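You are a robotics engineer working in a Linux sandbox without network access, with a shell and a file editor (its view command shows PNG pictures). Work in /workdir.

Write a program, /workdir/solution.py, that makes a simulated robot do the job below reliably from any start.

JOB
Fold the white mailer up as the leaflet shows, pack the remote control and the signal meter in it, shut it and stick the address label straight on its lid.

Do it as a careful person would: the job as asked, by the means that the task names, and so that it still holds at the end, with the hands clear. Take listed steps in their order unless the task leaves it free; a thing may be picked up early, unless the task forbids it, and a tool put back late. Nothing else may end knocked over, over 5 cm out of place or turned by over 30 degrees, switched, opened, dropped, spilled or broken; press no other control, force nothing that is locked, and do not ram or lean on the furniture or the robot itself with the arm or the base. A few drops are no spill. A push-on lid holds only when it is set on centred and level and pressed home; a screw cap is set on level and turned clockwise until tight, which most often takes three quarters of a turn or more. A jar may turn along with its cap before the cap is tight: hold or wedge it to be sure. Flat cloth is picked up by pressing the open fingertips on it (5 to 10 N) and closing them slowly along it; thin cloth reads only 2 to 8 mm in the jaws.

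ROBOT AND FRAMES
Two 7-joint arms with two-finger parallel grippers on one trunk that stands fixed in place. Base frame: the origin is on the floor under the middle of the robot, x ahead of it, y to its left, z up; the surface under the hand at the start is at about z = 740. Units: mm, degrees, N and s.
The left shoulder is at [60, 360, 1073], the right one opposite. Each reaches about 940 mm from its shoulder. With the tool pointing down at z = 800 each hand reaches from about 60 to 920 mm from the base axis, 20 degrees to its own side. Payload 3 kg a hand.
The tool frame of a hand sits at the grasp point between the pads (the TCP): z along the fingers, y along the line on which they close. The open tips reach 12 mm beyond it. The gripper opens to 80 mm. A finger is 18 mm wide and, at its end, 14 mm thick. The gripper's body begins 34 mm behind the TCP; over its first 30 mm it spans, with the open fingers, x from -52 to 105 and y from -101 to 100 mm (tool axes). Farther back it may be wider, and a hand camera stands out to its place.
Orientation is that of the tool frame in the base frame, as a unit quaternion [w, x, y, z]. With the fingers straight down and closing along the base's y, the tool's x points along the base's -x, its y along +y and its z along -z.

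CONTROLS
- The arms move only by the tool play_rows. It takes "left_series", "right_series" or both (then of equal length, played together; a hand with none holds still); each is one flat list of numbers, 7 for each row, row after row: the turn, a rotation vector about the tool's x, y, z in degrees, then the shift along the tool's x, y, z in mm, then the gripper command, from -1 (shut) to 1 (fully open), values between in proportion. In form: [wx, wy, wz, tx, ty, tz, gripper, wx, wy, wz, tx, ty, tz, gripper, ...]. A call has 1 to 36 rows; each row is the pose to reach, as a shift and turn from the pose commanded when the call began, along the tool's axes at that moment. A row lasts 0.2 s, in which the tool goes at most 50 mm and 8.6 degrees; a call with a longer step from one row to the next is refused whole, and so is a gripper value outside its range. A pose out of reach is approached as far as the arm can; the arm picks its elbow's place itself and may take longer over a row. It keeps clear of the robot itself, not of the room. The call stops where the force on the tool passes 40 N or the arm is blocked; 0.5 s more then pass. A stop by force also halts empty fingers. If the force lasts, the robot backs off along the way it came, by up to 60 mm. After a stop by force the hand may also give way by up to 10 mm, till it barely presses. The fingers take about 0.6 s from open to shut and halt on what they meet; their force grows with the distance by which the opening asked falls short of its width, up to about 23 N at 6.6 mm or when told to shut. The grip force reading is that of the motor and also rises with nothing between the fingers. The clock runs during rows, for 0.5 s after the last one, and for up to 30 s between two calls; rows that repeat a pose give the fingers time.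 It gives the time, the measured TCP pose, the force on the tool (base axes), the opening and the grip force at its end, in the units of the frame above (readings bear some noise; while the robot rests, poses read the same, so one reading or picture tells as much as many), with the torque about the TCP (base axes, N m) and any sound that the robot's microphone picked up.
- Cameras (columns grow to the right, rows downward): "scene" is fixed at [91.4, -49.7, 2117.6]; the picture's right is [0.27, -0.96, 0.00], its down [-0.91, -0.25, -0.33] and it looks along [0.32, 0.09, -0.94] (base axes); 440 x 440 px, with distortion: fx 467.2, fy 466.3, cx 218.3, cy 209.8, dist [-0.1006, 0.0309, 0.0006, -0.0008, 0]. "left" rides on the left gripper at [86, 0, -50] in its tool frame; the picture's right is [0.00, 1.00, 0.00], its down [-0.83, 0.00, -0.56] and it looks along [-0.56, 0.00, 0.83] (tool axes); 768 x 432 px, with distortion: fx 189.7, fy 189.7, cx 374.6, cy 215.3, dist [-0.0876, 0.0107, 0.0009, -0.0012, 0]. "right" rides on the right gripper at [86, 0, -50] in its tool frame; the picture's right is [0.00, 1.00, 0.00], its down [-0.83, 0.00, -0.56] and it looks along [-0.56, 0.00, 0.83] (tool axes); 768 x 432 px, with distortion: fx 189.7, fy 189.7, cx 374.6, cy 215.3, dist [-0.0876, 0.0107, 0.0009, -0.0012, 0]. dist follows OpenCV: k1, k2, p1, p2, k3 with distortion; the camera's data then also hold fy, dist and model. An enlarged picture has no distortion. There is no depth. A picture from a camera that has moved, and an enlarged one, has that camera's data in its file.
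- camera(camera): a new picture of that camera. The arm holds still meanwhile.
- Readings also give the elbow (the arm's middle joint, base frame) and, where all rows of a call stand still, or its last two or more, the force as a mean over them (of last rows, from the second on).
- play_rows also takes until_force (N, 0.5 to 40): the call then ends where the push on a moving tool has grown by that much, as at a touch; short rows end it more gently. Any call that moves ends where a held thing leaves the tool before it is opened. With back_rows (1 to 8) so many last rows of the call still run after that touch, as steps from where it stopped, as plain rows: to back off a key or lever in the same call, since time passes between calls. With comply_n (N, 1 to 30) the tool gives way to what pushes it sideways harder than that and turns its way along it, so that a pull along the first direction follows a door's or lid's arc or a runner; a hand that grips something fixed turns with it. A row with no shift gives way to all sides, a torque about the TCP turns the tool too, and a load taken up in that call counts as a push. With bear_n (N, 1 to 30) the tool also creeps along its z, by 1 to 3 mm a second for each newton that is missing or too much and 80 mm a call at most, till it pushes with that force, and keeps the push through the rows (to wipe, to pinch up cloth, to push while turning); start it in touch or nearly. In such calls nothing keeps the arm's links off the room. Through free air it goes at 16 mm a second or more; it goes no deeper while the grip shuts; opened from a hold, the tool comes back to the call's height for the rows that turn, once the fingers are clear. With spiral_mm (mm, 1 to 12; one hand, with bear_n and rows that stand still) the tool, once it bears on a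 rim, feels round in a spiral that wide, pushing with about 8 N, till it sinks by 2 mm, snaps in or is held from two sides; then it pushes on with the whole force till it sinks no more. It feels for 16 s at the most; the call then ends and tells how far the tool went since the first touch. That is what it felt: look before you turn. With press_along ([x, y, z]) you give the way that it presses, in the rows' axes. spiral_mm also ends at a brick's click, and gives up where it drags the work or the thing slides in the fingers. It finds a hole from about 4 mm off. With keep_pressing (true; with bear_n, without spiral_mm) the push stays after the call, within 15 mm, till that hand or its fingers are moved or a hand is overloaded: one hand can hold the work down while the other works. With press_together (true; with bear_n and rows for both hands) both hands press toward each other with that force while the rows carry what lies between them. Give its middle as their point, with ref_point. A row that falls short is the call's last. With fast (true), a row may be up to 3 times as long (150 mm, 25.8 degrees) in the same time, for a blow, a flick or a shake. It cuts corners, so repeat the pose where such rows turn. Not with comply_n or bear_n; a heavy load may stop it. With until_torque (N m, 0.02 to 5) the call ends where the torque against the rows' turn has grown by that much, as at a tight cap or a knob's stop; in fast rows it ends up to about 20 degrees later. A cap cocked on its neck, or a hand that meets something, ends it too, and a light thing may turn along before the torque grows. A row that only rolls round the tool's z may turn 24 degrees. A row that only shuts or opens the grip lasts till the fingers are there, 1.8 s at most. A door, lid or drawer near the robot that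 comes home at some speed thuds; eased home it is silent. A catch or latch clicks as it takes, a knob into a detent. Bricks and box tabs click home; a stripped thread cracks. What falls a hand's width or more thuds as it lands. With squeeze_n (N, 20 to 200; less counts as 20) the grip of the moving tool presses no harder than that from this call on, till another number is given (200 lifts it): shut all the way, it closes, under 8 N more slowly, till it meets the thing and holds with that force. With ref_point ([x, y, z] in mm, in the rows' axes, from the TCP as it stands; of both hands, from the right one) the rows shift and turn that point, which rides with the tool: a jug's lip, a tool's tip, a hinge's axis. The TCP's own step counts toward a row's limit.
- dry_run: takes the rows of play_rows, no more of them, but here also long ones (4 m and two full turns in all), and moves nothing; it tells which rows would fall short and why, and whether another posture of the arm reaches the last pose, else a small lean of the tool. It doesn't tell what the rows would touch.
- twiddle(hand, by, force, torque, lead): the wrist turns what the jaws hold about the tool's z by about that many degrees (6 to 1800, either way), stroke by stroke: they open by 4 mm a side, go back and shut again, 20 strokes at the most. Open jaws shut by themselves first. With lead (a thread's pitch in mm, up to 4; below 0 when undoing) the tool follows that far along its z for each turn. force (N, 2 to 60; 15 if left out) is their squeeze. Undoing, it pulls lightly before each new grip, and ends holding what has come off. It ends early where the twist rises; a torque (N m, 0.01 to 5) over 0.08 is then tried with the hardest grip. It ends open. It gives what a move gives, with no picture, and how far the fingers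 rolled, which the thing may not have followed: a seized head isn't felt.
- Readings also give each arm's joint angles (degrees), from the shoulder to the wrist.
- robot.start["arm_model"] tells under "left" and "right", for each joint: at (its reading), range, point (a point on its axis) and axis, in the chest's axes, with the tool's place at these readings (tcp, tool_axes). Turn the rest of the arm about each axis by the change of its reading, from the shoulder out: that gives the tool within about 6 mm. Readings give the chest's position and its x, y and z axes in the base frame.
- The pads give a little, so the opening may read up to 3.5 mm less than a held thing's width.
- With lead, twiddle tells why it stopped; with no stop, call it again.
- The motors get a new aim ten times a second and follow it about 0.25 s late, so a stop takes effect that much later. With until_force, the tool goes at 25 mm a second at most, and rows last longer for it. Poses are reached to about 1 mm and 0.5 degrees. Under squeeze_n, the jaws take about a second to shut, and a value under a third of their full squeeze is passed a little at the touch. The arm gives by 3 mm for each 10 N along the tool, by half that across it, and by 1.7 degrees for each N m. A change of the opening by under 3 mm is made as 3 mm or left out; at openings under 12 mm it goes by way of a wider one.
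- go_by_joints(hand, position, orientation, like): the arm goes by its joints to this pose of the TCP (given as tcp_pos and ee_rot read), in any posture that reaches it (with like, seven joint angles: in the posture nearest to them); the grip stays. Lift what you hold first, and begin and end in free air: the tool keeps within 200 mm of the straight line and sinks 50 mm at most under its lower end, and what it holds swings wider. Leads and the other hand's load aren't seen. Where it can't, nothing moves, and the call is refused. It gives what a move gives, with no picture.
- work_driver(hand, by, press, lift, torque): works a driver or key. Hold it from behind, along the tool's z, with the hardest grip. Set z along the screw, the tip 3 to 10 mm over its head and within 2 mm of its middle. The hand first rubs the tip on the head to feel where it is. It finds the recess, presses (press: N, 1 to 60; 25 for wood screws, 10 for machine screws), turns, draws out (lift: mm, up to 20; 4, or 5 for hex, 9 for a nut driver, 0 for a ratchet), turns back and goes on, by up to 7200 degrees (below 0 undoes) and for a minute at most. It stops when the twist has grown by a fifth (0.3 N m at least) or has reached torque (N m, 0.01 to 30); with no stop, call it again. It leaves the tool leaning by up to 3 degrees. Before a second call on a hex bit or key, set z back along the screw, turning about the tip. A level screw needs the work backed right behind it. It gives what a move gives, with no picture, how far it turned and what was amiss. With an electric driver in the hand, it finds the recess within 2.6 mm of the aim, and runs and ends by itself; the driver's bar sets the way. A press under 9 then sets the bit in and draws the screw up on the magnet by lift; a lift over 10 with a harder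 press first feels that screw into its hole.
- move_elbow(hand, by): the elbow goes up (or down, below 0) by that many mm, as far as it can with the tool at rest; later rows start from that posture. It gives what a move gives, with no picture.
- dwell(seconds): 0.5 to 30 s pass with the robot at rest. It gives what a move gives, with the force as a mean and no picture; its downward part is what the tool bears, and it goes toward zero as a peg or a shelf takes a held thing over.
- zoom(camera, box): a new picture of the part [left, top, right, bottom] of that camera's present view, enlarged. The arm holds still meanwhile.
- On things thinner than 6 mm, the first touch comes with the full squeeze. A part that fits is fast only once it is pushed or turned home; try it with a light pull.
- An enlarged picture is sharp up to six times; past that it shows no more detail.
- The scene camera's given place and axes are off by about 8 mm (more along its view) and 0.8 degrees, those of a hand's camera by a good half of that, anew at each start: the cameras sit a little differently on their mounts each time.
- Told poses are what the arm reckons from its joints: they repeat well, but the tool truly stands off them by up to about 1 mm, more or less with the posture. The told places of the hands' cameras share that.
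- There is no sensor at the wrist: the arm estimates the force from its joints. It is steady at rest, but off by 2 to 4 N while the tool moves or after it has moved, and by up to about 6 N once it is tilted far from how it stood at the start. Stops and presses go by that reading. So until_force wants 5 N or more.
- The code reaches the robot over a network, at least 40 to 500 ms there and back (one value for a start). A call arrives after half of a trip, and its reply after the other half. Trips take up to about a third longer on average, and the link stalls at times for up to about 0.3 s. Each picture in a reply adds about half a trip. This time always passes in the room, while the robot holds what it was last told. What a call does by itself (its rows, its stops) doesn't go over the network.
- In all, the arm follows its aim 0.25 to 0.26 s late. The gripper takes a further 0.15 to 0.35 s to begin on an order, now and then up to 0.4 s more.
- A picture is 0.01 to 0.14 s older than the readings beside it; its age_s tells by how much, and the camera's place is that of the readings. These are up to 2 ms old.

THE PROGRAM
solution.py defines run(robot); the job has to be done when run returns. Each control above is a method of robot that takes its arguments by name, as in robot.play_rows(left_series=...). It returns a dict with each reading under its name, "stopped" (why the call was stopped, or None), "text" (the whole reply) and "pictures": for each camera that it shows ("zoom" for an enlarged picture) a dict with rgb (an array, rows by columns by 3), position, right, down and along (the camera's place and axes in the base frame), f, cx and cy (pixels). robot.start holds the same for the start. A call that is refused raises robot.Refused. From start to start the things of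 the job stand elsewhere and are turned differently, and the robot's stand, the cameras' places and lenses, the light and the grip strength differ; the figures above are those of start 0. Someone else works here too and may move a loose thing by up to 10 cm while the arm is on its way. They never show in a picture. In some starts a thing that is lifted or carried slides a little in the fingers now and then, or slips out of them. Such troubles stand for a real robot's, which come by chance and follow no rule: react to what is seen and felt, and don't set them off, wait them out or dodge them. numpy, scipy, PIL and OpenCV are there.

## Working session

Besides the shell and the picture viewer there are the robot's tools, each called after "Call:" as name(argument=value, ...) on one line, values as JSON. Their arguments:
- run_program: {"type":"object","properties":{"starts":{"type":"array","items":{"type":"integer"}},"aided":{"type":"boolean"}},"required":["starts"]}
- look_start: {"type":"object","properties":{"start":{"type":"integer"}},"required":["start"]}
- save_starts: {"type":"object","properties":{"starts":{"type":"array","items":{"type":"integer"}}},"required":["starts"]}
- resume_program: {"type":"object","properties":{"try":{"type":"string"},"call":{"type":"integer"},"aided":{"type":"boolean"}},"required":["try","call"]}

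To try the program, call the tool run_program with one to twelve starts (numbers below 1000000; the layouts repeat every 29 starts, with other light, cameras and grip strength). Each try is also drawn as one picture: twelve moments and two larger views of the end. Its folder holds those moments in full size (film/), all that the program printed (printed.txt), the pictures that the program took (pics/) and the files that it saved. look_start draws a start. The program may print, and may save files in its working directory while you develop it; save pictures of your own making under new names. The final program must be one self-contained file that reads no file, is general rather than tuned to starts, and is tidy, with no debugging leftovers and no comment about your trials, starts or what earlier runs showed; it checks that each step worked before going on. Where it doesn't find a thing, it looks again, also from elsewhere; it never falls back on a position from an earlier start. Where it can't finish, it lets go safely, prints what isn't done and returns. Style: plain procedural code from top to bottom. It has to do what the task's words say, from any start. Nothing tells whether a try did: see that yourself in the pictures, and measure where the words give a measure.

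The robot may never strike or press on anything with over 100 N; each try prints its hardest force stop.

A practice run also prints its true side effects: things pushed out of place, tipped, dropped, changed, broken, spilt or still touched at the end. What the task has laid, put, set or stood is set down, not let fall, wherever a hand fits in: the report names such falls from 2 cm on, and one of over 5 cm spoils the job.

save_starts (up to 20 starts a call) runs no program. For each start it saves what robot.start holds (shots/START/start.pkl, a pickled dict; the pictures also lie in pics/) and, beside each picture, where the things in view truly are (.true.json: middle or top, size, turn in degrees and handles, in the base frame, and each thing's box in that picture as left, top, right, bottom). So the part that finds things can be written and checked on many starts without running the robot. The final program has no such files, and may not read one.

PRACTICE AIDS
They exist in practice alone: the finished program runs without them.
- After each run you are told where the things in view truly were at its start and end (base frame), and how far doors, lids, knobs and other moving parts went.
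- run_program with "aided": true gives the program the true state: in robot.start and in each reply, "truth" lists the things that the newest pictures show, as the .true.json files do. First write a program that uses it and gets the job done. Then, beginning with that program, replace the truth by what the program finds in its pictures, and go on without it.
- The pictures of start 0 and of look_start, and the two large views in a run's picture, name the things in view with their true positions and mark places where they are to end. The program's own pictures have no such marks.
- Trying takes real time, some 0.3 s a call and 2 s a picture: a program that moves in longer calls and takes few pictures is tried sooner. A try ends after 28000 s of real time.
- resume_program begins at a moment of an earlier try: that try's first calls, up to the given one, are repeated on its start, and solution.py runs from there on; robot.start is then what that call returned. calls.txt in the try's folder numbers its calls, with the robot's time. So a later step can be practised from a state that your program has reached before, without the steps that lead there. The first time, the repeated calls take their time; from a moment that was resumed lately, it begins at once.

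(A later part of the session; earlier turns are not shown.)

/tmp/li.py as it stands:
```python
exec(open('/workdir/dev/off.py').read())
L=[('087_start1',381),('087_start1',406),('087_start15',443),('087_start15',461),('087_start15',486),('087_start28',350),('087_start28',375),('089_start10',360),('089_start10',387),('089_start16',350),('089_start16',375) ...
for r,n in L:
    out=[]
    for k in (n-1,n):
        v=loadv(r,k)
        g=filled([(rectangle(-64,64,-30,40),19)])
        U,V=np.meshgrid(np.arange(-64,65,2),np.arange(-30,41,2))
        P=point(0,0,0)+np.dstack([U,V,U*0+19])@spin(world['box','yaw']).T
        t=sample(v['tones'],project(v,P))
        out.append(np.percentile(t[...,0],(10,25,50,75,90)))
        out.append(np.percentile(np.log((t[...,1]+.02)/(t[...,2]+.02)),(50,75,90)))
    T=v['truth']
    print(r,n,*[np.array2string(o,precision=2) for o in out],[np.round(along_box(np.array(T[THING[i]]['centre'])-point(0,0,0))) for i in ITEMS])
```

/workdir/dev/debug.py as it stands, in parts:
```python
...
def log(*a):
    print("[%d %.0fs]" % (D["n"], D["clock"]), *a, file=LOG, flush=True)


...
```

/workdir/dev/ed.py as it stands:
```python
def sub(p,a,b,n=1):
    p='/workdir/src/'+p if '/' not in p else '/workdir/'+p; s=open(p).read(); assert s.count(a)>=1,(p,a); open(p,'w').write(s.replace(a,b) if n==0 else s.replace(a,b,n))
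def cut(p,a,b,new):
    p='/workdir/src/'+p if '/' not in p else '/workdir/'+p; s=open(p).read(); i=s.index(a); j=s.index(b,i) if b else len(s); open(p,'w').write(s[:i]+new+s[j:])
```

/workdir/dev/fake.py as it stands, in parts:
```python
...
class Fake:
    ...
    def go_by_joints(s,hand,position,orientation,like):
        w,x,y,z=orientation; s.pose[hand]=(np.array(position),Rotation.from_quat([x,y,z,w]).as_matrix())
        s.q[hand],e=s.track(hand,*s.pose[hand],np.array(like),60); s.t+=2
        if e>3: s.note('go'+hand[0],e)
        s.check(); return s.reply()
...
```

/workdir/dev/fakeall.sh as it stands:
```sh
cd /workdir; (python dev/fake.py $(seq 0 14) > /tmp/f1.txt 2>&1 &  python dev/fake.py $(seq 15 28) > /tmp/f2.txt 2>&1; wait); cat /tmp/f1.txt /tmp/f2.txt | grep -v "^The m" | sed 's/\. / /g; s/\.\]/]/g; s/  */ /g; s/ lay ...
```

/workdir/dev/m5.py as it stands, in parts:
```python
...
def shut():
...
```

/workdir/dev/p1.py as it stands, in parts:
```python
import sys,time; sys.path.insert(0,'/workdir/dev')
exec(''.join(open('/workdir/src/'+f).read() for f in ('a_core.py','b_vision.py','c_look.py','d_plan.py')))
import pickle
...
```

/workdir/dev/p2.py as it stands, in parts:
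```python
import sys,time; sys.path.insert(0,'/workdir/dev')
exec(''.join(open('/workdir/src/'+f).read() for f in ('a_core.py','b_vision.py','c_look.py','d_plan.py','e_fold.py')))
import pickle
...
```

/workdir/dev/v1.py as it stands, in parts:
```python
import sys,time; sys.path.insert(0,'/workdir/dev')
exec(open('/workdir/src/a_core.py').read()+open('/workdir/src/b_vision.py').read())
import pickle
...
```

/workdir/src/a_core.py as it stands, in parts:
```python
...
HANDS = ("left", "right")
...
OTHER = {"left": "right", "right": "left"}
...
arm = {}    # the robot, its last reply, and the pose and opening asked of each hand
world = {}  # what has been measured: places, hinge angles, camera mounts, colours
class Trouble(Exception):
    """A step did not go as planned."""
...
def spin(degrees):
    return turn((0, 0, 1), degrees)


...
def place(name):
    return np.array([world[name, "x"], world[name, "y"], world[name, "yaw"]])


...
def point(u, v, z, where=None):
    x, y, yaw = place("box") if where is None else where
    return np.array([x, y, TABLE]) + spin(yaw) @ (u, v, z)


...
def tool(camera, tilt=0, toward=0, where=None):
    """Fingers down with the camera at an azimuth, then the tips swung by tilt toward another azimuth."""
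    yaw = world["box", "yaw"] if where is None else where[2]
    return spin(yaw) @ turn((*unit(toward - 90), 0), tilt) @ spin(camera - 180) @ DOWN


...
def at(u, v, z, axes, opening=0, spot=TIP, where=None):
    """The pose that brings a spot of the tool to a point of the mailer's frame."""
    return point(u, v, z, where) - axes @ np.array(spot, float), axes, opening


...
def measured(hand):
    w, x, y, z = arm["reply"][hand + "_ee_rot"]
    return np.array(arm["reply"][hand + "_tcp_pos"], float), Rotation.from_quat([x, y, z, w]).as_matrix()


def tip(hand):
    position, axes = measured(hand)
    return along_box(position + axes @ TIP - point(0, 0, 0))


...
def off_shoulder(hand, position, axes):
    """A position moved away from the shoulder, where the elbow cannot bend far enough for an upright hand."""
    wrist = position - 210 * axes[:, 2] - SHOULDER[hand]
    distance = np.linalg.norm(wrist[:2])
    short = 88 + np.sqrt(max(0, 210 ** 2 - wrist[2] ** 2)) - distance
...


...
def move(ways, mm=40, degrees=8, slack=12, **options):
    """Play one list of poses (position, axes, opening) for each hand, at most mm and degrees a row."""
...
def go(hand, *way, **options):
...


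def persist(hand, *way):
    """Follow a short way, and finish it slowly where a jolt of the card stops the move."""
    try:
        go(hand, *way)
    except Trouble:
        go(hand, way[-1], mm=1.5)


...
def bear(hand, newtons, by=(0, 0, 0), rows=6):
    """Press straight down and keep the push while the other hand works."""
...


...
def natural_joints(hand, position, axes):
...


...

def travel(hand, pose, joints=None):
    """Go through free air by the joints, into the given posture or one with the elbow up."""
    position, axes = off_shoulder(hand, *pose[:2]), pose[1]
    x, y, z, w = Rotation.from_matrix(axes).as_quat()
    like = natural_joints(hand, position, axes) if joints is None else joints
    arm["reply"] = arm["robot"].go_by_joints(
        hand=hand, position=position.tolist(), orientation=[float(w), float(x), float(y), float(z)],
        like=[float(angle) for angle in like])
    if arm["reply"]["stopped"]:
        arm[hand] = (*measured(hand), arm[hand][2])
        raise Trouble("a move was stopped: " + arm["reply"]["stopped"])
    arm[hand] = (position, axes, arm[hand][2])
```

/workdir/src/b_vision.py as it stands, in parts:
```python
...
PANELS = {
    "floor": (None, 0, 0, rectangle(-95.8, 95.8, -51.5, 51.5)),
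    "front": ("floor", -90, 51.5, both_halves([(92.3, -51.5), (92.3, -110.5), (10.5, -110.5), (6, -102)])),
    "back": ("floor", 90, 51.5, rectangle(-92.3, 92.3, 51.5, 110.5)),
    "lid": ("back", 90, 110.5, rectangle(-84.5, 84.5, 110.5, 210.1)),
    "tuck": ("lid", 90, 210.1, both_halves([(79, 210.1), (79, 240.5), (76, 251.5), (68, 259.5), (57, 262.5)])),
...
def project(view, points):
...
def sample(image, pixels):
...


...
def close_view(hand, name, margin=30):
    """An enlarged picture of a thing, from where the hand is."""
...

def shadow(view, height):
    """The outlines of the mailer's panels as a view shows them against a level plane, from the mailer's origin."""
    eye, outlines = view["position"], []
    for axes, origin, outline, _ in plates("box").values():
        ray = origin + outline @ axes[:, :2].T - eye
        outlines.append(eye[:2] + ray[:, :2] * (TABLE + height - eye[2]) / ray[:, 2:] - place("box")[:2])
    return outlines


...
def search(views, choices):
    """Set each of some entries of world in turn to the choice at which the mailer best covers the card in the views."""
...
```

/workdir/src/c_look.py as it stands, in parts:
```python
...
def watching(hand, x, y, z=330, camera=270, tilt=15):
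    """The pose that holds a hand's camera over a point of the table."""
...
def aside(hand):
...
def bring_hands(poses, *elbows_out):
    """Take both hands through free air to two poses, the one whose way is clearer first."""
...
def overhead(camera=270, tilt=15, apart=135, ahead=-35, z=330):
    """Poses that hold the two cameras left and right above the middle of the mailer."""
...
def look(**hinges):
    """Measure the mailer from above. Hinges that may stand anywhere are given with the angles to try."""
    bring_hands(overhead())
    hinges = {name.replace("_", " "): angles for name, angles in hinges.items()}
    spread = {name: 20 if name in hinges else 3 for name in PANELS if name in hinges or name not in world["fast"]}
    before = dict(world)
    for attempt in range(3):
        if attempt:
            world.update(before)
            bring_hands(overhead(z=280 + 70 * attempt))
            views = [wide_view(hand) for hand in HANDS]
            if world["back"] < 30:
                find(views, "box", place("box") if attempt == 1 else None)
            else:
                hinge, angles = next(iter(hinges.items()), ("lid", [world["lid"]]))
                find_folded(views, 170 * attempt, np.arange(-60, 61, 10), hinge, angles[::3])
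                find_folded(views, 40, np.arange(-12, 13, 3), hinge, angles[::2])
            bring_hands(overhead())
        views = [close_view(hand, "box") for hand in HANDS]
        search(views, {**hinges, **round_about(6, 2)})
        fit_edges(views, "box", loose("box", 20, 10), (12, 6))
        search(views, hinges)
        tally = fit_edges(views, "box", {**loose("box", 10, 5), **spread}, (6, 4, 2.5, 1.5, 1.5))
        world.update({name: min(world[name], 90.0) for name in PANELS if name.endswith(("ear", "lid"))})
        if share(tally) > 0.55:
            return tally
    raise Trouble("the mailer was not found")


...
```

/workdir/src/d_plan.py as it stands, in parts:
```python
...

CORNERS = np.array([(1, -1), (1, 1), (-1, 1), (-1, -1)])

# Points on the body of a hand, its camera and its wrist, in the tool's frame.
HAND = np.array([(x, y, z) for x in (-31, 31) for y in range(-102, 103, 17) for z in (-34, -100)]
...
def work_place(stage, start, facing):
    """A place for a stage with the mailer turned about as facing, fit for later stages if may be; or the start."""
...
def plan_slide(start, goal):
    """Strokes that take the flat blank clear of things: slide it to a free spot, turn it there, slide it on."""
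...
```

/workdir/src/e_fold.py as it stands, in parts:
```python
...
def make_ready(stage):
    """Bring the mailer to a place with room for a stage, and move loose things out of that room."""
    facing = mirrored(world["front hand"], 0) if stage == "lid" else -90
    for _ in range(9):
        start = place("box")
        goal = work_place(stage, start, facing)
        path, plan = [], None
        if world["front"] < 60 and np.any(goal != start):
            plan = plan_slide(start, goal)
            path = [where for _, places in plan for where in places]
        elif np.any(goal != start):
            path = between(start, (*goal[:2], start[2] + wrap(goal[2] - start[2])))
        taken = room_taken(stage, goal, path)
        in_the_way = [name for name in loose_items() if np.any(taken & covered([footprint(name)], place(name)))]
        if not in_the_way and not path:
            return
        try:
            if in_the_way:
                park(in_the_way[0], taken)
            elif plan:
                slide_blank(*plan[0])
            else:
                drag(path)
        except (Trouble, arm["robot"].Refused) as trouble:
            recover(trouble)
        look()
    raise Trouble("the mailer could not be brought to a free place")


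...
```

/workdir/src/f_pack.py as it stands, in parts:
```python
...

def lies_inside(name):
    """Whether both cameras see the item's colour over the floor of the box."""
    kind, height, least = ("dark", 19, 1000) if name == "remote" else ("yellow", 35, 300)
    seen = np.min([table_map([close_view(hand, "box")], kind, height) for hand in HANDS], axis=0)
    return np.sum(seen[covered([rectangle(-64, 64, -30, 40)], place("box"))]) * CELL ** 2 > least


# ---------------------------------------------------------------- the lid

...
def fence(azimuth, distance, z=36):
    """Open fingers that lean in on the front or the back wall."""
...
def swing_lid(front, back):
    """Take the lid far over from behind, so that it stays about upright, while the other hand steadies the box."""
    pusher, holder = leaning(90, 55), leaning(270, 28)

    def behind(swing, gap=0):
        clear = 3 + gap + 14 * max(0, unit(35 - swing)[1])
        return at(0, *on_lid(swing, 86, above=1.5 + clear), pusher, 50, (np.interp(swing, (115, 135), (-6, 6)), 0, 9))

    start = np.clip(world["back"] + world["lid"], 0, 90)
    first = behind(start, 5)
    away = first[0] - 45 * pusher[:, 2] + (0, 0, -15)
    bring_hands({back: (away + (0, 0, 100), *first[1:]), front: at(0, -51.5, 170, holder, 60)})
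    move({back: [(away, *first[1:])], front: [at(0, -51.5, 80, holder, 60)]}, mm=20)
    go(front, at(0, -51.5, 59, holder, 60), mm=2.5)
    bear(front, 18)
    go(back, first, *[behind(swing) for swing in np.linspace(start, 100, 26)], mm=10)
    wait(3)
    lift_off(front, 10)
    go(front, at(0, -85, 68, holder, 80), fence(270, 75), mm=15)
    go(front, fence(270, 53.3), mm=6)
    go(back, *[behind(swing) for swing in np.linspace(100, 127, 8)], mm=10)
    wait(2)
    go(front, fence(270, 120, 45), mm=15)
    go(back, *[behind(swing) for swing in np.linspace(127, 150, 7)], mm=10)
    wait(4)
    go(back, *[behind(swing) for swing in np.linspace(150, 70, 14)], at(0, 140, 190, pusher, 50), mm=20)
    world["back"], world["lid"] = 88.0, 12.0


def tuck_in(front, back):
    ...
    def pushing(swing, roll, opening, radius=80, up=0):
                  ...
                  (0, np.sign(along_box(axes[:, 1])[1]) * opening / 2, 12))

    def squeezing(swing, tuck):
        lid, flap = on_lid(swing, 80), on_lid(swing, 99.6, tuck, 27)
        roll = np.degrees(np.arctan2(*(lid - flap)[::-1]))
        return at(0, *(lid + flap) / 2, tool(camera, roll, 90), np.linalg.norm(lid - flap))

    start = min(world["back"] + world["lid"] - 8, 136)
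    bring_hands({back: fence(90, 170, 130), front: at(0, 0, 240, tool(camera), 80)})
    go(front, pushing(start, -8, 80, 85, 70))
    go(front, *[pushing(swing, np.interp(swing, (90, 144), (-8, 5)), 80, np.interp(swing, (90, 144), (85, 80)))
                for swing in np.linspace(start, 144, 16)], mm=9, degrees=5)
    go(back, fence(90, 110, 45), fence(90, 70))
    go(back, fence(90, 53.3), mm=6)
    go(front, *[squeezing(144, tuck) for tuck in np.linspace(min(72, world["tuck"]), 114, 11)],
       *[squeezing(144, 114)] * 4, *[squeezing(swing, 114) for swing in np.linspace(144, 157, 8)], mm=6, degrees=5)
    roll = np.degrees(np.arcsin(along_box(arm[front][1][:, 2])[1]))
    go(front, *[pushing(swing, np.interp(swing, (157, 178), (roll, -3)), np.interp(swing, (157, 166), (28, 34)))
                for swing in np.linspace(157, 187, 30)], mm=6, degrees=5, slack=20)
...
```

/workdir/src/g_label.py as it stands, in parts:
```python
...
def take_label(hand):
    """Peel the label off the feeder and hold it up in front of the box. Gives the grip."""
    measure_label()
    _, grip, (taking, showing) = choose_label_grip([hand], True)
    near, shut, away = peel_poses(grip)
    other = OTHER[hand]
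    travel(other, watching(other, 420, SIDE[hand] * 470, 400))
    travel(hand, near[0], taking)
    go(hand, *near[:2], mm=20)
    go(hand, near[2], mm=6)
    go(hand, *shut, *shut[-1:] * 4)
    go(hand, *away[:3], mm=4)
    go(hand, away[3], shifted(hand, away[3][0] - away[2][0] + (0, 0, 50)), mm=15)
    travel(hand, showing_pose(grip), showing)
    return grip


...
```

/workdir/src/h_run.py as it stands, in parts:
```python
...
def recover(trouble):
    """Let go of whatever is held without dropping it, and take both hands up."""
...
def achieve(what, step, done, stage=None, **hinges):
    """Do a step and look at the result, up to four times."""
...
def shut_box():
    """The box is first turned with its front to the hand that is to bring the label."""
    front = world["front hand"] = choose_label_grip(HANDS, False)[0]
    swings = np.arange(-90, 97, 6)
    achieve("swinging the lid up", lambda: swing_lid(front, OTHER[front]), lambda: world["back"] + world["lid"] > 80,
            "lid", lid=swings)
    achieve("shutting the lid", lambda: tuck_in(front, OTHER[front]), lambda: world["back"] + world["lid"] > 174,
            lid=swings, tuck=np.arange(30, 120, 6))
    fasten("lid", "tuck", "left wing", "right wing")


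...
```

```bash
cd /workdir; grep -h "STOP" runs/08[5-9]_start*/log.txt | grep "40 N\|blocked" | awk '{print $4}' | sed 's/:.*//' | sort | uniq -c; grep -h "TROUBLE" runs/08[5-9]_start*/log.txt | sed 's/.*TROUBLE//' | cut -c1-260 | sed 's/row [0-9]*/row N/; s/ achieve.*//; s/ make_ready.*//' | sort | uniq -c | sort -rn | head -30; sed -n '/\[454 /,$p' runs/089_start10/log.txt | cut -c1-400
```

```text
      1 edge_on
      3 feel_table
      3 pry_up
      1 raise_back_wall
      1 seat_tab
      1 swing_lid
      1 take_label
      6  the side wall did not roll over the ears 
      4  a move was stopped: stopped in row N (left hand): the force on the tool passed its limit at 40 N (the readings are from after the stop); the commanded pose is now the measured one 
      4  a finger came down on something 
      3  the right hand fell short of its aim 
      3  a move was stopped: stopped in row N (right hand): the force on the tool passed its limit at 40 N (the readings are from after the stop); the commanded pose is now the measured one 
      3  a flap slipped off the finger 
      2  the remote slipped out of the fingers 
      2  rolling a side wall failed  run:1799 fold_box:1762
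      1  the mailer was not found  run:1799 shut_box:1777
      1  the mailer was not found  run:1799 fold_box:1755
      1  the mailer could not be brought to a free place  run:1799 fold_box:1751
      1  shutting the lid failed  run:1799 shut_box:1779
      1  rolling a side wall failed  run:1776 fold_box:1739
      1  raising the back wall failed  run:1776 fold_box:1732
      1  it found no way there; nothing moved  run:1799 label_box:1785
      1  creasing the tuck flap failed  run:1776 fold_box:1729
      1  a move was stopped: stopped in row N (right hand): the force on the tool passed its limit at 82 N (the readings are from after the stop); the commanded pose is now the measured one 
      1  a move was stopped: stopped in row N (right hand): the force on the tool passed its limit at 52 N (the readings are from after the stop); the commanded pose is now the measured one 
      1  a move was stopped: stopped in row N (right hand): the force on the tool passed its limit at 45 N (the readings are from after the stop); the commanded pose is now the measured one 
      1  a move was stopped: stopped in row N (right hand): the force on the tool passed its limit at 43 N (the readings are from after the stop); the commanded pose is now the measured one 
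      1  a move was stopped: stopped in row N (right hand): the force on the tool passed its limit at 42 N (the readings are from after the stop); the commanded pose is now the measured one 
      1  a move was stopped: stopped in row N (left hand): the force on the tool passed its limit at 74 N (the readings are from after the stop); the commanded pose is now the measured one 
      1  a move was stopped: stopped in row N (left hand): the force on the tool passed its limit at 55 N (the readings are from after the stop); the commanded pose is now the measured one 
      1  a move was stopped: stopped in row N (left hand): the arm was blocked (arm near the other arm); the commanded pose is now the measured one 
      1  a finger came down on something by the meter 
[454 1100s] play lift_off:226 | r [ 169.8 -191.2  192.7] F[ 2.2 -0.5  0. ] w0.4   label@[ 188.8 -188.7  175. ]-80t41
[455 1100s] REFUSED go_by_joints bring_hands:721 it found no way there; nothing moved
[456 1102s] go_b bring_hands:723 | l [-62.3 333.5 248. ] F[-0.6 -0.   1.1] w79.9 q[  3  -3  -1 131   1  67   2]   
[457 1102s] REFUSED go_by_joints bring_hands:724 it found no way there; nothing moved
[457 1102s] TROUBLE it found no way there; nothing moved  run:1799 label_box:1785 achieve:1970 achieve:1737 wrapped:1921 look:738 bring_hands:724 travel:246 call:1838 call:68 _answer:54
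[457 1102s] END cpu 30.960773284
```

```bash
cd /workdir; sed -i 's/(10,25,50,75,90)/(1,3,5,10,90)/' /tmp/li.py; python /tmp/li.py | sed 's/array//g' | cut -c1-130 | awk 'NR==1||NR==3||NR==4||NR==6||NR==8||NR==10||NR==12||NR==14'; dev/L 089_start23 "step 11" "END" 200 | head -50
```

```text
087_start1 381 [0.16 0.22 0.24 0.42 1.28] [-0.39 -0.38 -0.37] [0.2  0.27 0.29 0.52 1.35] [-0.4  -0.39 -0.38] [([ 4.,  2., 11.]), (
087_start15 443 [0.21 0.25 0.29 0.46 1.08] [-0.35 -0.34 -0.33] [0.19 0.26 0.28 0.44 1.21] [-0.38 -0.36 -0.35] [([-2., -1., 11.]), 
087_start15 461 [0.22 0.25 0.3  0.49 1.17] [-0.35 -0.34 -0.33] [0.21 0.27 0.3  0.42 1.3 ] [-0.38 -0.36 -0.35] [([-2., -0., 11.]), 
087_start28 350 [0.17 0.24 0.28 0.36 1.14] [-0.34 -0.33 -0.32] [0.16 0.19 0.21 0.27 1.15] [-0.33 -0.31 -0.3 ] [([-2.,  0., 11.]), 
089_start10 360 [0.64 0.72 0.77 0.83 1.3 ] [-0.33 -0.32 -0.31] [0.56 0.64 0.71 0.83 1.35] [-0.32 -0.31 -0.3 ] [([-452.,   57.,    
089_start16 350 [0.51 0.59 0.63 0.69 1.17] [-0.34 -0.33 -0.31] [0.72 0.77 0.81 0.88 1.46] [-0.38 -0.37 -0.35] [([-349.,  160.,    
089_start20 450 [0.19 0.22 0.26 0.38 1.15] [-0.38 -0.36 -0.34] [0.19 0.28 0.32 0.42 1.12] [-0.39 -0.37 -0.35] [([ 0.,  1., 11.]), 
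089_start23 493 [0.24 0.3  0.33 0.47 1.38] [-0.37 -0.35 -0.35] [0.31 0.41 0.48 0.59 1.37] [-0.36 -0.34 -0.33] [([ 2.,  1., 11.]), 
[518] #### step 11 swinging the lid up
[522] drag:1056 | r [30 -53.1 74.7] F[-0.4 1.4 0.5] w26.1 
[523] drag:1057 | r [29.9 -52.7 42] F[-0.5 2.1 -0.8] w26.1 
[524] pinch_card:1046 | r [30.1 -52.8 42] F[-0.2 1.7 -0.6] w3.0 
[525] drag:1059 | r [-180.8 -10.8 41.5] F[-0.1 1.6 -1.5] w3.0 box@[-128.9 17.8 2]-91 remote@[-126.9 17.8 11]89 meter@[-130.9 18.8 27]89
[526] drag:1061 | r [30.1 -52.6 41.6] F[-1.5 -0.2 -1.5] w21.9 
[527] drag:1062 | r [30.3 -52.9 90.2] F[-3.2 -1.3 -1.6] w21.9 
[533] == look cpu 0.3 [469.7 208.9 -179.8] share 0.93 box err uv[-0.7 0.1] yaw 0.2 (age 0) front=93/90 back=90 lid=-81/-81 tuck=68/65 lw=93/90 lfe=90/89 lbe=90/89 lo=90/90 lt=90/92 li=90/87 rw=93/90 r
[537] swing_lid:1457 | l [-0.5 -51.2 79.8] F[2.3 0.2 0.5] w59.4 | r [0.6 177.2 62.1] F[-4.6 1.3 3.1] w49.8 
[538] swing_lid:1458 | l [0.1 -52.2 59.1] F[2.7 -2.2 1.1] w59.4 
[539] bear:221 | l [0.4 -51.6 44] F[3.5 0.5 2.8] w59.7 box@[5.6 -20.1 1]2 remote@[5.6 -16.1 11]-178 meter@[4.6 -20.1 27]-177
[540] swing_lid:1460 | r [0.2 43.4 139.5] F[-1.8 2.8 0.2] w49.8 lid=-10 box@[7.6 -27.1 1]1 remote@[7.6 -19.1 11]180 meter@[5.6 -23.1 36]-179t28
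[541] dwel swing_lid:1461 | l [-0.8 -51.4 31.4] F[1.8 -0.5 7.2] w59.4 | r [0.4 43.5 139.5] F[-1.8 2.5 0.2] w49.8 
[542] lift_off:226 | l [-0.3 -51.5 38.7] F[2.6 -2 -0.1] w59.4 meter@[6.6 -24.1 27]-179
[543] swing_lid:1463 | l [0.3 -84.7 64.5] F[3.2 -0.3 3.3] w79.5 STOP row 5 (left hand): passed its limit at 40 N lid=-17 box@[7.6 -38.1 1]-0 remote@[7.6 -26.1 11]179 meter@[6.6 -31.1 27]-179
[543] TROUBLE a move was stopped: stopped in row 5 (left hand): the force on the tool passed its limit at 40 N (the readings are from after the stop); the commanded pose is now the measured one achiev
[544] lift_off:226 | l [0 -85.5 189.3] F[4.1 -2.1 0] w79.5 
[545] lift_off:226 | r [0.6 44 193.1] F[-2.6 1.3 0.3] w49.8 lid=-32 tuck=56
[560] == look cpu 4.0 [456.2 272.6 -181.8] share 0.92 box err uv[-0.2 0.4] yaw 0.2 (age 0) front=93/90 back=90/91 lid=-52/-53 tuck=70/66 lw=93/90 lfe=90/89 lbe=90 lo=90/90 lt=90/92 li=90/87 rw=93/90 r
[564] drag:1056 | r [30.4 -52.3 115.8] F[-1.9 0 -1] w25.5 STOP row 3 (right hand): passed its limit at 82 N lid=-36 tuck=111
[564] TROUBLE a move was stopped: stopped in row 3 (right hand): the force on the tool passed its limit at 82 N (the readings are from after the stop); the commanded pose is now the measured one make_
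[565] lift_off:226 | r [30.1 -52.5 188.1] F[-1 -1.3 -0.9] w25.5 tuck=77
[590] TROUBLE the mailer was not found run:1799 shut_box:1777 achieve:1970 achieve:1732 make_ready:1090 wrapped:1921 look:762
[590] END cpu 46.110603288
```

```bash
cd /workdir; cat > /tmp/e.py <<'EOF'
exec(open('/workdir/dev/ed.py').read())
cut('f_pack.py','def lies_inside','# ---------------------------------------------------------------- the lid','''def lies_inside(name):
    """Whether the remote's black or the meter's yellow shows over the floor of the box."""
    red, green, blue = np.hstack([tones_over(hand, (-64, 64), (-30, 40), 19) for hand in HANDS])
    return np.mean(red < 0.5 if name == "remote" else green > 1.1 * blue) > 0.03


''')
sub('b_vision.py','def shadow(view, height):','''def tones_over(hand, us, vs, z):
    """The red, green and blue that a hand's camera sees over a level rectangle of the mailer's frame."""
    view = close_view(hand, "box")
    grid = np.stack(np.meshgrid(np.arange(*us), np.arange(*vs), [z]), -1)[:, :, 0]
    pixels = project(view, point(0, 0, 0) + grid @ spin(world["box", "yaw"]).T)
    return sample(view["tones"], pixels).reshape(-1, 3).T


def shadow(view, height):''')
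# travel heights
sub('f_pack.py','''    bring_hands({back: (away + (0, 0, 100), *first[1:]), front: at(0, -51.5, 170, holder, 60)})
    move({back: [(away, *first[1:])], front: [at(0, -51.5, 80, holder, 60)]}, mm=20)
    go(front, at(0, -51.5, 59, holder, 60), mm=2.5)
    bear(front, 18)
''','''    bring_hands({back: (away + (0, 0, 170), *first[1:]), front: at(0, -100, 220, holder, 60)})
    move({back: [(away, *first[1:])], front: [at(0, -100, 120, holder, 60), at(0, -51.5, 80, holder, 60)]}, mm=20)
    go(front, at(0, -51.5, 59, holder, 60), mm=2.5)
    bear(front, 18)
    if tip(front)[2] < 53:
        raise Trouble("the fingers missed the front wall")
''')
sub('f_pack.py','''    bring_hands({back: fence(90, 170, 130), front: at(0, 0, 240, tool(camera), 80)})
    go(front, pushing(start, -8, 80, 85, 70))
''','''    bring_hands({back: fence(90, 170, 230), front: at(0, 0, 240, tool(camera), 80)})
    move({front: [pushing(start, -8, 80, 85, 70)], back: [fence(90, 170, 130)]})
''')
sub('h_run.py','''    achieve("swinging the lid up", lambda: swing_lid(front, OTHER[front]), lambda: world["back"] + world["lid"] > 80,
            "lid", lid=swings)
''','''    make_ready("lid")
    achieve("swinging the lid up", lambda: swing_lid(front, OTHER[front]), lambda: world["back"] + world["lid"] > 80,
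            lid=swings)
''')
# small slides
sub('e_fold.py','''    for _ in range(9):
        start = place("box")
        goal = work_place(stage, start, facing)
        path, plan = [], None
        if world["front"] < 60 and np.any(goal != start):
            plan = plan_slide(start, goal)
''','''    nudges = 0
    for _ in range(12):
        start = place("box")
        goal = work_place(stage, start, facing)
        near = np.all(abs(goal - start) < (18, 18, 6))
        if near and nudges > 2:
            goal = start
        path, plan = [], None
        if world["front"] < 60 and np.any(goal != start):
            plan = plan_slide(start, goal + near * np.sign(goal - start) * PLAY)
''')
sub('e_fold.py','''        except (Trouble, arm["robot"].Refused) as trouble:
            recover(trouble)
        look()
    raise Trouble("the mailer could not be brought''','''        except (Trouble, arm["robot"].Refused) as trouble:
            recover(trouble)
        nudges += near and not in_the_way
        look()
    raise Trouble("the mailer could not be brought''')
sub('d_plan.py','CORNERS = np.array([(1, -1), (1, 1), (-1, 1), (-1, -1)])\n','CORNERS = np.array([(1, -1), (1, 1), (-1, 1), (-1, -1)])\nPLAY = (5, 5, 1.5)  # by which the flat blank lags behind the fingers that slide it\n')
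# look
sub('c_look.py','''    spread = {name: 20 if name in hinges else 3 for name in PANELS if name in hinges or name not in world["fast"]}
    before = dict(world)
''','''    before = dict(world)
''')
sub('c_look.py','''            else:
                hinge, angles = next(iter(hinges.items()), ("lid", [world["lid"]]))
''','''            else:
                if "lid" not in world["fast"]:
                    hinges.setdefault("lid", np.arange(-90, 97, 6))
                hinge, angles = next(iter(hinges.items()), ("lid", [world["lid"]]))
''')
sub('c_look.py','''        search(views, hinges)
        tally''','''        search(views, hinges)
        spread = {name: 20 if name in hinges else 3 for name in PANELS if name in hinges or name not in world["fast"]}
        tally''')
# label
sub('a_core.py','''def persist(hand, *way):
    """Follow a short way, and finish it slowly where a jolt of the card stops the move."""
    try:
        go(hand, *way)
    except Trouble:
        go(hand, way[-1], mm=1.5)
''','''def persist(hand, *way, **options):
    """Follow a short way, and finish it slowly where a jolt of the card stops the move."""
    try:
        go(hand, *way, **options)
    except Trouble:
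        go(hand, *way[-1:] * 3, mm=1.5)
''')
sub('g_label.py','''    go(hand, *shut, *shut[-1:] * 4)
    go(hand, *away[:3], mm=4)
''','''    persist(hand, *shut, *shut[-1:] * 4)
    persist(hand, *away[:3], mm=4)
''')
EOF
python /tmp/e.py; grep -n "def make_ready" src/*.py; for r in 087_start1 087_start15 087_start28 089_start20 089_start10 089_start16; do dev/L $r "step 11" "step 12" 150 | grep bear; done
cat > /tmp/x.py <<'EOF'

def experiment():
    def attempt(hand,pose,like=True):
        x, y, z, w = Rotation.from_matrix(pose[1]).as_quat()
        try:
            if like: travel(hand,pose)
            else:
                arm["reply"]=arm["robot"].go_by_joints(hand=hand,position=pose[0].tolist(),orientation=[float(w),float(x),float(y),float(z)])
                arm[hand]=(pose[0],pose[1],arm[hand][2])
            return True
        except arm["robot"].Refused as e:
            return False
    h="right"
    home=arm[h]; q=arm["reply"][h+"_joint angles"]
    for name,pose,like in (("aside",aside(h),True),("over",overhead()[h],True),("over any",overhead()[h],False),("w560",watching(h,560,-420,400),True),("w400",watching(h,400,-520,300),True),("w600",watching(h,600,-200,300),True)):
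        ok=attempt(h,pose,like)
        log("TRY",name,ok)
        if ok:
            try: travel(h,home,q)
            except arm["robot"].Refused: log("no way back"); return
EOF
python mk.py resume=089_start10:13 call=454 exp=/tmp/x.py joints=1
```

```text
src/e_fold.py:50:def make_ready(stage):
[427] bear:213 | r [-0 -51 61.5] F[-3.5 -1.2 18.3] w59.8 
[507] bear:213 | l [-0.2 -51.1 60.9] F[3.5 1.6 16.1] w60.2 
[396] bear:213 | r [0.3 -51.4 61.2] F[-5.2 -0.5 17.5] w60.1 
[496] bear:221 | r [0.7 -50.9 60.6] F[-2.5 1.1 17.5] w59.9 
[408] bear:221 | r [-0 -51.2 60.9] F[-2.2 0.2 16.4] w59.6 
[396] bear:221 | r [-0.2 -51.1 61.1] F[-4.8 -3.1 17.8] w60.1 
089_start10 call 454
```

Call:
resume_program(try="089_start10", call=454, aided=true)

```text
start 10: the program ran to its end; ended at 1118 s after 7 calls; force stops 2, the hardest at 40 N; side effects: post label is still touched; signal meter was let fall 2 cm into its place; picture: runs/091_start10/film.png
truly, at the start (base frame, mm): white mailer middle [600.0, 135.0, 741.0], turned -89.0 degrees; remote control middle [505.0, 563.0, 748.0], turned 176.0 degrees; white mailer inside top [604.0, 135.0, 743.0], turned -89.0 degrees; signal meter middle [684.0, 539.0, 748.0], turned -175.0 degrees; address label middle [661.0, -220.0, 815.0], turned -91.0 degrees; white mailer right front ear middle [523.0, 19.0, 741.0], turned to -0.0 degrees (shut 90.0, open 0.0); white mailer right outer wall middle [603.0, 10.0, 741.0], turned to -0.0 degrees (shut 90.0, open 0.0); white mailer right wall top middle [604.0, -23.0, 741.0], turned to -0.0 degrees (shut 90.0, open 0.0); white mailer right inner wall middle [604.0, -55.0, 741.0], turned to -0.0 degrees (shut 90.0, open 0.0); white mailer front wall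 middle [519.0, 133.0, 741.0], turned to 0.0 degrees (shut 90.0, open 0.0); white mailer left inner wall middle [595.0, 326.0, 741.0], turned to -0.0 degrees (shut 90.0, open 0.0); white mailer left wall top middle [596.0, 294.0, 741.0], turned to -0.0 degrees (shut 90.0, open 0.0); white mailer left front ear middle [518.0, 248.0, 741.0], turned to -0.0 degrees (shut 90.0, open 0.0); white mailer left outer wall middle [597.0, 261.0, 741.0], turned to -0.0 degrees (shut 90.0, open 0.0); white mailer right back ear middle [682.0, 22.0, 741.0], turned to 0.0 degrees (shut 90.0, open 0.0); white mailer back wall middle [681.0, 137.0, 741.0], turned to -0.0 degrees (shut 90.0, open 0.0)
truly, at the end (base frame, mm): white mailer middle [507.0, 2.0, 741.0], turned -11.0 degrees; remote control middle [503.0, 563.0, 748.0], turned -180.0 degrees; white mailer inside top [507.0, 6.0, 743.0], turned -11.0 degrees; signal meter middle [511.0, 7.0, 751.0], turned -10.0 degrees; address label middle [658.0, -218.0, 915.0], turned -91.0 degrees; label feeder middle [702.0, -221.0, 777.0], turned -91.0 degrees; white mailer right front ear middle [592.0, -44.0, 770.0], turned to 89.4 degrees (shut 90.0, open 0.0); white mailer right wall top middle [598.0, -15.0, 801.0], turned to 87.3 degrees (shut 90.0, open 0.0); white mailer right outer wall middle [601.0, -16.0, 771.0], turned to 89.5 degrees (shut 90.0, open 0.0); white mailer right lid wing middle [590.0, -12.0, 777.0], turned to 90.2 degrees (shut 90.0, open 0.0); white mailer right inner wall middle [594.0, -14.0, 772.0], turned to 92.0 degrees (shut 90.0, open 0.0); white mailer front wall middle [497.0, -49.0, 771.0], turned to 89.3 degrees (shut 90.0, open 0.0); white mailer tuck flap middle [498.0, -46.0, 770.0],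 turned to 88.1 degrees (shut 90.0, open 0.0); white mailer right back ear middle [603.0, 13.0, 769.0], turned to 89.5 degrees (shut 90.0, open 0.0); white mailer lid middle [507.0, 2.0, 798.0], turned to 91.5 degrees (shut 90.0, open 0.0); white mailer back wall middle [516.0, 52.0, 771.0], turned to 91.2 degrees (shut 90.0, open 0.0)
truly, parts that move: white mailer right front ear turns from 90 (shut) to 0 (open) degrees: -0 at the start, -30.6 to 143.2 on the way, 89.4 at the end; white mailer right outer wall turns from 90 (shut) to 0 (open) degrees: -0 at the start, -0.1 to 90.4 on the way, 89.5 at the end; white mailer right wall top turns from 90 (shut) to 0 (open) degrees: -0 at the start, -0.4 to 87.4 on the way, 87.3 at the end; white mailer right inner wall turns from 90 (shut) to 0 (open) degrees: -0 at the start, -0 to 111.4 on the way, 92 at the end; white mailer front wall turns from 90 (shut) to 0 (open) degrees: 0 at the start, -0.1 to 149.2 on the way, 89.3 at the end; white mailer left inner wall turns from 90 (shut) to 0 (open) degrees: -0 at the start, -0 to 111.4 on the way, 87.2 at the end; white mailer left wall top turns from 90 (shut) to 0 (open) degrees: -0 at the start, -0.4 to 94.1 on the way, 92.1 at the end; white mailer left front ear turns from 90 (shut) to 0 (open) degrees: -0 at the start, -30.6 to 143.6 on the way, 89.4 at the end
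step 0 calls 461 t 1116.4
```

```bash
cd /workdir; cat runs/091_start10/log.txt | cut -c1-200; grep -n "tones_over\|PLAY\|missed the front" src/*.py
```

```text
[455 0s] REFUSED go_by_joints attempt:2024 it found no way there; nothing moved
[455 0s] TRY aside False
[456 0s] REFUSED go_by_joints attempt:2024 it found no way there; nothing moved
[456 0s] TRY over False
[457 1109s] go_b attempt:2026 | r [  56.2 -126.8  248.2] F[ 0.9 -1.7 -0.9] w0.4 q[-39  21  67 115 -13  70  35]   front=89 lid=92 tuck=88 lt=92 rw=90 rfe=89 rbe=90 ro=90 rt=87 ri=92 box@[0.3 1.6 1. ]-0
[457 1109s] TRY over any True
[458 1116s] go_b experiment:2037 | r [ 169.4 -191.1  193.2] F[ 1.2 -0.2  0.8] w0.4 q[  29   13  -17  127 -142   15 -116]   back=91 label@[ 189.4 -186.6  175. ]-80t41
[459 1116s] REFUSED go_by_joints attempt:2024 it found no way there; nothing moved
[459 1116s] TRY w560 False
[460 1116s] REFUSED go_by_joints attempt:2024 it found no way there; nothing moved
[460 1116s] TRY w400 False
[461 1116s] REFUSED go_by_joints attempt:2024 it found no way there; nothing moved
[461 1116s] TRY w600 False
[461 1116s] END cpu 1.047344537
src/b_vision.py:397:def tones_over(hand, us, vs, z):
src/d_plan.py:25:PLAY = (5, 5, 1.5)  # by which the flat blank lags behind the fingers that slide it
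src/e_fold.py:62:            plan = plan_slide(start, goal + near * np.sign(goal - start) * PLAY)
src/f_pack.py:118:    red, green, blue = np.hstack([tones_over(hand, (-64, 64), (-30, 40), 19) for hand in HANDS])
src/f_pack.py:150:        raise Trouble("the fingers missed the front wall")
```

```bash
cd /workdir; cat > /tmp/e.py <<'EOF'
exec(open('/workdir/dev/ed.py').read())
cut('a_core.py','def travel(hand',None,'''def by_joints(hand, position, axes, **posture):
    x, y, z, w = Rotation.from_matrix(axes).as_quat().tolist()
    arm["reply"] = arm["robot"].go_by_joints(hand=hand, position=position.tolist(), orientation=[w, x, y, z], **posture)
    if arm["reply"]["stopped"]:
        arm[hand] = (*measured(hand), arm[hand][2])
        raise Trouble("a move was stopped: " + arm["reply"]["stopped"])
    arm[hand] = (position, axes, arm[hand][2])


def travel(hand, pose, joints=None):
    """Go through free air into the given posture or one with the elbow up; if need be, by way of any other."""
    position, axes = off_shoulder(hand, *pose[:2]), pose[1]
    like = [float(angle) for angle in (natural_joints(hand, position, axes) if joints is None else joints)]
    try:
        by_joints(hand, position, axes, like=like)
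    except arm["robot"].Refused:
        by_joints(hand, position, axes)
        by_joints(hand, position, axes, like=like)
''')
EOF
python /tmp/e.py; python mk.py joints=1; bash dev/fakeall.sh 2>&1 | cut -c1-200 | tail -30
```

```text
2 t=893 [470 48] raise_back_wall:reachr=6 ROLLl=[470 48] right (36, 0, -1)=2 [518 24 0] right (36, 0, 1)=1
11 t=922 [470 184 -100] [470 80 -100] ROLLl=[ 470 80 -100] right (54, 0, -1)=1 [518 168 0] right (54, 0, 1)=1 press_label:arms=6
22 t=966 Pr Pm [430 112 -80] fold_ears:reachl=12 survey:reachl=49 ROLLl=[430 112 -80] right (45, 0, -1)=2 [446 32 0] right (45, 0, 1)=2
```

Call:
run_program(starts=[6,13,11,23,26,10,22,25,9,14], aided=true)

```text
start 6: the program ran to its end; ended at 1057 s after 533 calls; force stops 1, the hardest at 40 N; side effects: none; picture: runs/092_start6/film.png
truly, at the start (base frame, mm): white mailer middle [563.0, 106.0, 741.0], turned 57.0 degrees; remote control middle [354.0, 369.0, 748.0], turned 37.0 degrees; white mailer inside top [560.0, 108.0, 743.0], turned 57.0 degrees; signal meter middle [561.0, 431.0, 748.0], turned -84.0 degrees; address label middle [608.0, -239.0, 815.0], turned -93.0 degrees; white mailer right lid wing middle [486.0, 282.0, 741.0], turned to 0.0 degrees (shut 90.0, open 0.0); white mailer left inner wall middle [460.0, -54.0, 741.0], turned to 0.0 degrees (shut 90.0, open 0.0); white mailer left wall top middle [477.0, -27.0, 741.0], turned to 0.0 degrees (shut 90.0, open 0.0); white mailer left outer wall middle [495.0, 0.0, 741.0], turned to 0.0 degrees (shut 90.0, open 0.0); white mailer left back ear middle [434.0, 52.0, 741.0], turned to 0.0 degrees (shut 90.0, open 0.0); white mailer right back ear middle [559.0, 245.0, 741.0], turned to 0.0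 degrees (shut 90.0, open 0.0); white mailer left lid wing middle [371.0, 104.0, 741.0], turned to 0.0 degrees (shut 90.0, open 0.0); white mailer left front ear middle [568.0, -34.0, 741.0], turned to -0.0 degrees (shut 90.0, open 0.0); white mailer tuck flap middle [365.0, 234.0, 741.0], turned to -0.0 degrees (shut 90.0, open 0.0); white mailer lid middle [429.0, 193.0, 741.0], turned to -0.0 degrees (shut 90.0, open 0.0); white mailer right inner wall middle [667.0, 265.0, 741.0], turned to 0.0 degrees (shut 90.0, open 0.0)
truly, at the end (base frame, mm): signal meter middle [440.0, 25.0, 767.0], turned 2.0 degrees; address label middle [460.0, 22.0, 800.0], turned 0.0 degrees; white mailer lid middle [438.0, 23.0, 798.0], turned to 91.5 degrees (shut 90.0, open 0.0); white mailer back wall middle [438.0, 73.0, 771.0], turned to 91.1 degrees (shut 90.0, open 0.0); white mailer front wall middle [438.0, -30.0, 771.0], turned to 89.3 degrees (shut 90.0, open 0.0); white mailer right wall top middle [531.0, 22.0, 801.0], turned to 86.8 degrees (shut 90.0, open 0.0); white mailer tuck flap middle [438.0, -27.0, 770.0], turned to 88.1 degrees (shut 90.0, open 0.0); white mailer right lid wing middle [523.0, 24.0, 777.0], turned to 89.5 degrees (shut 90.0, open 0.0); white mailer right inner wall middle [527.0, 22.0, 772.0], turned to 92.5 degrees (shut 90.0, open 0.0); white mailer right outer wall middle [534.0, 22.0, 771.0], turned to 89.5 degrees (shut 90.0, open 0.0); white mailer left wall top middle [345.0, 22.0, 801.0], turned to 89.1 degrees (shut 90.0, open 0.0); white mailer left front ear middle [345.0, -7.0, 770.0], turned to 89.4 degrees (shut 90.0, open 0.0); white mailer left lid wing middle [353.0, 23.0, 777.0], turned to 89.6 degrees (shut 90.0, open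 0.0); white mailer left inner wall middle [349.0, 22.0, 772.0], turned to 90.2 degrees (shut 90.0, open 0.0); white mailer left outer wall middle [342.0, 22.0, 771.0], turned to 89.5 degrees (shut 90.0, open 0.0); label feeder middle [649.0, -242.0, 777.0], turned -93.0 degrees
truly, parts that move: white mailer right lid wing turns from 90 (shut) to 0 (open) degrees: 0 at the start, 0 to 151.6 on the way, 89.5 at the end; white mailer left inner wall turns from 90 (shut) to 0 (open) degrees: 0 at the start, 0 to 113.5 on the way, 90.2 at the end; white mailer left wall top turns from 90 (shut) to 0 (open) degrees: 0 at the start, -0.4 to 90.6 on the way, 89.1 at the end; white mailer left outer wall turns from 90 (shut) to 0 (open) degrees: 0 at the start, -0.6 to 90.4 on the way, 89.5 at the end; white mailer left back ear turns from 90 (shut) to 0 (open) degrees: 0 at the start, -34.3 to 147.5 on the way, 89.5 at the end; white mailer right back ear turns from 90 (shut) to 0 (open) degrees: 0 at the start, -34.3 to 147.9 on the way, 89.5 at the end; white mailer left lid wing turns from 90 (shut) to 0 (open) degrees: 0 at the start, 0 to 151.7 on the way, 89.6 at the end; white mailer left front ear turns from 90 (shut) to 0 (open) degrees: -0 at the start, -35.4 to 144.3 on the way, 89.4 at the end
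The mailer is folded, packed, shut and labelled.
step 14 calls 533 t 1056.7

start 13: the program ran to its end; ended at 1333 s after 620 calls; force stops 0; side effects: none; picture: runs/092_start13/film.png
truly, at the start (base frame, mm): white mailer middle [557.0, 57.0, 741.0], turned 117.0 degrees; remote control middle [345.0, 275.0, 748.0], turned -38.0 degrees; white mailer inside top [553.0, 56.0, 743.0], turned 117.0 degrees; signal meter middle [477.0, 367.0, 748.0], turned 39.0 degrees; address label middle [378.0, -200.0, 815.0], turned -105.0 degrees; white mailer right inner wall middle [471.0, 227.0, 741.0], turned to -0.0 degrees (shut 90.0, open 0.0); white mailer right wall top middle [485.0, 199.0, 741.0], turned to -0.0 degrees (shut 90.0, open 0.0); white mailer right front ear middle [576.0, 196.0, 741.0], turned to -0.0 degrees (shut 90.0, open 0.0); white mailer right outer wall middle [500.0, 169.0, 741.0], turned to -0.0 degrees (shut 90.0, open 0.0); label feeder middle [417.0, -210.0, 777.0], turned -105.0 degrees; white mailer lid middle [413.0, -15.0, 741.0], turned to -0.0 degrees (shut 90.0, open 0.0); white mailer tuck flap middle [346.0, -49.0, 741.0], turned to -0.0 degrees (shut 90.0, open 0.0); white mailer left lid wing middle [461.0, -110.0, 741.0], turned to 0.0 degrees (shut 90.0, open 0.0); white mailer back wall middle [484.0, 21.0, 741.0], turned to -0.0 degrees (shut 90.0, open 0.0); white mailer left back ear middle [538.0, -81.0, 741.0], turned to 0.0 degrees (shut 90.0, open 0.0); white mailer right back ear middle [434.0, 124.0, 741.0], turned to 0.0 degrees (shut 90.0, open 0.0)
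truly, at the end (base frame, mm): white mailer inside top [454.0, 245.0, 743.0], turned -180.0 degrees; signal meter middle [456.0, 243.0, 767.0], turned 1.0 degrees; address label middle [434.0, 241.0, 800.0], turned -180.0 degrees; white mailer lid middle [454.0, 248.0, 798.0], turned to 91.5 degrees (shut 90.0, open 0.0); white mailer back wall middle [455.0, 198.0, 771.0], turned to 91.1 degrees (shut 90.0, open 0.0); white mailer left wall top middle [547.0, 249.0, 800.0], turned to 91.7 degrees (shut 90.0, open 0.0); white mailer front wall middle [454.0, 301.0, 771.0], turned to 89.3 degrees (shut 90.0, open 0.0); white mailer tuck flap middle [454.0, 298.0, 770.0], turned to 88.1 degrees (shut 90.0, open 0.0); white mailer left lid wing middle [539.0, 248.0, 777.0], turned to 89.8 degrees (shut 90.0, open 0.0); white mailer left inner wall middle [543.0, 249.0, 772.0], turned to 87.6 degrees (shut 90.0, open 0.0); white mailer right wall top middle [361.0, 248.0, 801.0], turned to 80.1 degrees (shut 90.0, open 0.0); white mailer left outer wall middle [550.0, 249.0, 771.0], turned to 89.5 degrees (shut 90.0, open 0.0); white mailer right lid wing middle [369.0, 247.0, 777.0], turned to 89.5 degrees (shut 90.0, open 0.0); white mailer right inner wall middle [365.0, 248.0, 773.0], turned to 99.1 degrees (shut 90.0, open 0.0); white mailer right outer wall middle [358.0, 248.0, 771.0], turned to 89.6 degrees (shut 90.0, open 0.0); leaflet middle [827.0, 69.0, 873.0], turned -89.0 degrees
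truly, parts that move: white mailer right inner wall turns from 90 (shut) to 0 (open) degrees: -0 at the start, -0 to 121.7 on the way, 99.1 at the end; white mailer right wall top turns from 90 (shut) to 0 (open) degrees: -0 at the start, -0.4 to 81.4 on the way, 80.1 at the end; white mailer right front ear turns from 90 (shut) to 0 (open) degrees: -0 at the start, -30 to 143.8 on the way, 89.5 at the end; white mailer right outer wall turns from 90 (shut) to 0 (open) degrees: -0 at the start, -0.6 to 90.5 on the way, 89.6 at the end; white mailer lid turns from 90 (shut) to 0 (open) degrees: -0 at the start, -140 to 91.5 on the way, 91.5 at the end; white mailer tuck flap turns from 90 (shut) to 0 (open) degrees: -0 at the start, -0 to 114 on the way, 88.1 at the end; white mailer left lid wing turns from 90 (shut) to 0 (open) degrees: 0 at the start, 0 to 152.6 on the way, 89.8 at the end; white mailer back wall turns from 90 (shut) to 0 (open) degrees: -0 at the start, -0 to 149.5 on the way, 91.1 at the end
The mailer is folded, packed, shut and labelled.
step 14 calls 620 t 1331.7

start 11: the program ran to its end; ended at 1148 s after 535 calls; force stops 0; side effects: none; picture: runs/092_start11/film.png
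truly, at the start (base frame, mm): white mailer middle [553.0, 176.0, 741.0], turned -114.0 degrees; remote control middle [772.0, 422.0, 748.0], turned 70.0 degrees; white mailer inside top [557.0, 174.0, 743.0], turned -114.0 degrees; signal meter middle [564.0, 462.0, 748.0], turned -13.0 degrees; address label middle [700.0, -87.0, 815.0], turned -122.0 degrees; white mailer right back ear middle [579.0, 38.0, 741.0], turned to 0.0 degrees (shut 90.0, open 0.0); white mailer right lid wing middle [657.0, 14.0, 741.0], turned to 0.0 degrees (shut 90.0, open 0.0); white mailer right outer wall middle [502.0, 61.0, 741.0], turned to -0.0 degrees (shut 90.0, open 0.0); white mailer right wall top middle [489.0, 31.0, 741.0], turned to -0.0 degrees (shut 90.0, open 0.0); white mailer right inner wall middle [476.0, 2.0, 741.0], turned to -0.0 degrees (shut 90.0, open 0.0); label feeder middle [735.0, -109.0, 777.0], turned -122.0 degrees; white mailer back wall middle [627.0, 143.0, 741.0], turned to -0.0 degrees (shut 90.0, open 0.0); white mailer lid middle [700.0, 111.0, 741.0], turned to -0.0 degrees (shut 90.0, open 0.0); white mailer right front ear middle [434.0, 103.0, 741.0], turned to -0.0 degrees (shut 90.0, open 0.0); white mailer tuck flap middle [769.0, 80.0, 741.0], turned to -0.0 degrees (shut 90.0, open 0.0); white mailer left front ear middle [527.0, 313.0, 741.0], turned to -0.0 degrees (shut 90.0, open 0.0)
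truly, at the end (base frame, mm): white mailer inside top [522.0, 163.0, 743.0], turned -1.0 degrees; signal meter middle [519.0, 158.0, 767.0], turned -2.0 degrees; address label middle [544.0, 157.0, 800.0], turned -2.0 degrees; white mailer lid middle [522.0, 159.0, 798.0], turned to 91.5 degrees (shut 90.0, open 0.0); white mailer back wall middle [523.0, 210.0, 771.0], turned to 91.1 degrees (shut 90.0, open 0.0); white mailer right wall top middle [615.0, 157.0, 801.0], turned to 85.3 degrees (shut 90.0, open 0.0); white mailer front wall middle [521.0, 107.0, 771.0], turned to 89.3 degrees (shut 90.0, open 0.0); white mailer tuck flap middle [521.0, 110.0, 770.0], turned to 88.1 degrees (shut 90.0, open 0.0); white mailer right lid wing middle [606.0, 158.0, 777.0], turned to 90.2 degrees (shut 90.0, open 0.0); white mailer right inner wall middle [611.0, 157.0, 772.0], turned to 94.0 degrees (shut 90.0, open 0.0); white mailer left wall top middle [429.0, 160.0, 800.0], turned to 91.9 degrees (shut 90.0, open 0.0); white mailer right outer wall middle [618.0, 157.0, 771.0], turned to 89.5 degrees (shut 90.0, open 0.0); white mailer left lid wing middle [437.0, 162.0, 777.0], turned to 89.0 degrees (shut 90.0, open 0.0); white mailer left front ear middle [429.0, 131.0, 770.0], turned to 89.4 degrees (shut 90.0, open 0.0); white mailer left inner wall middle [433.0, 160.0, 772.0], turned to 87.4 degrees (shut 90.0, open 0.0); white mailer left outer wall middle [426.0, 161.0, 771.0], turned to 89.5 degrees (shut 90.0, open 0.0)
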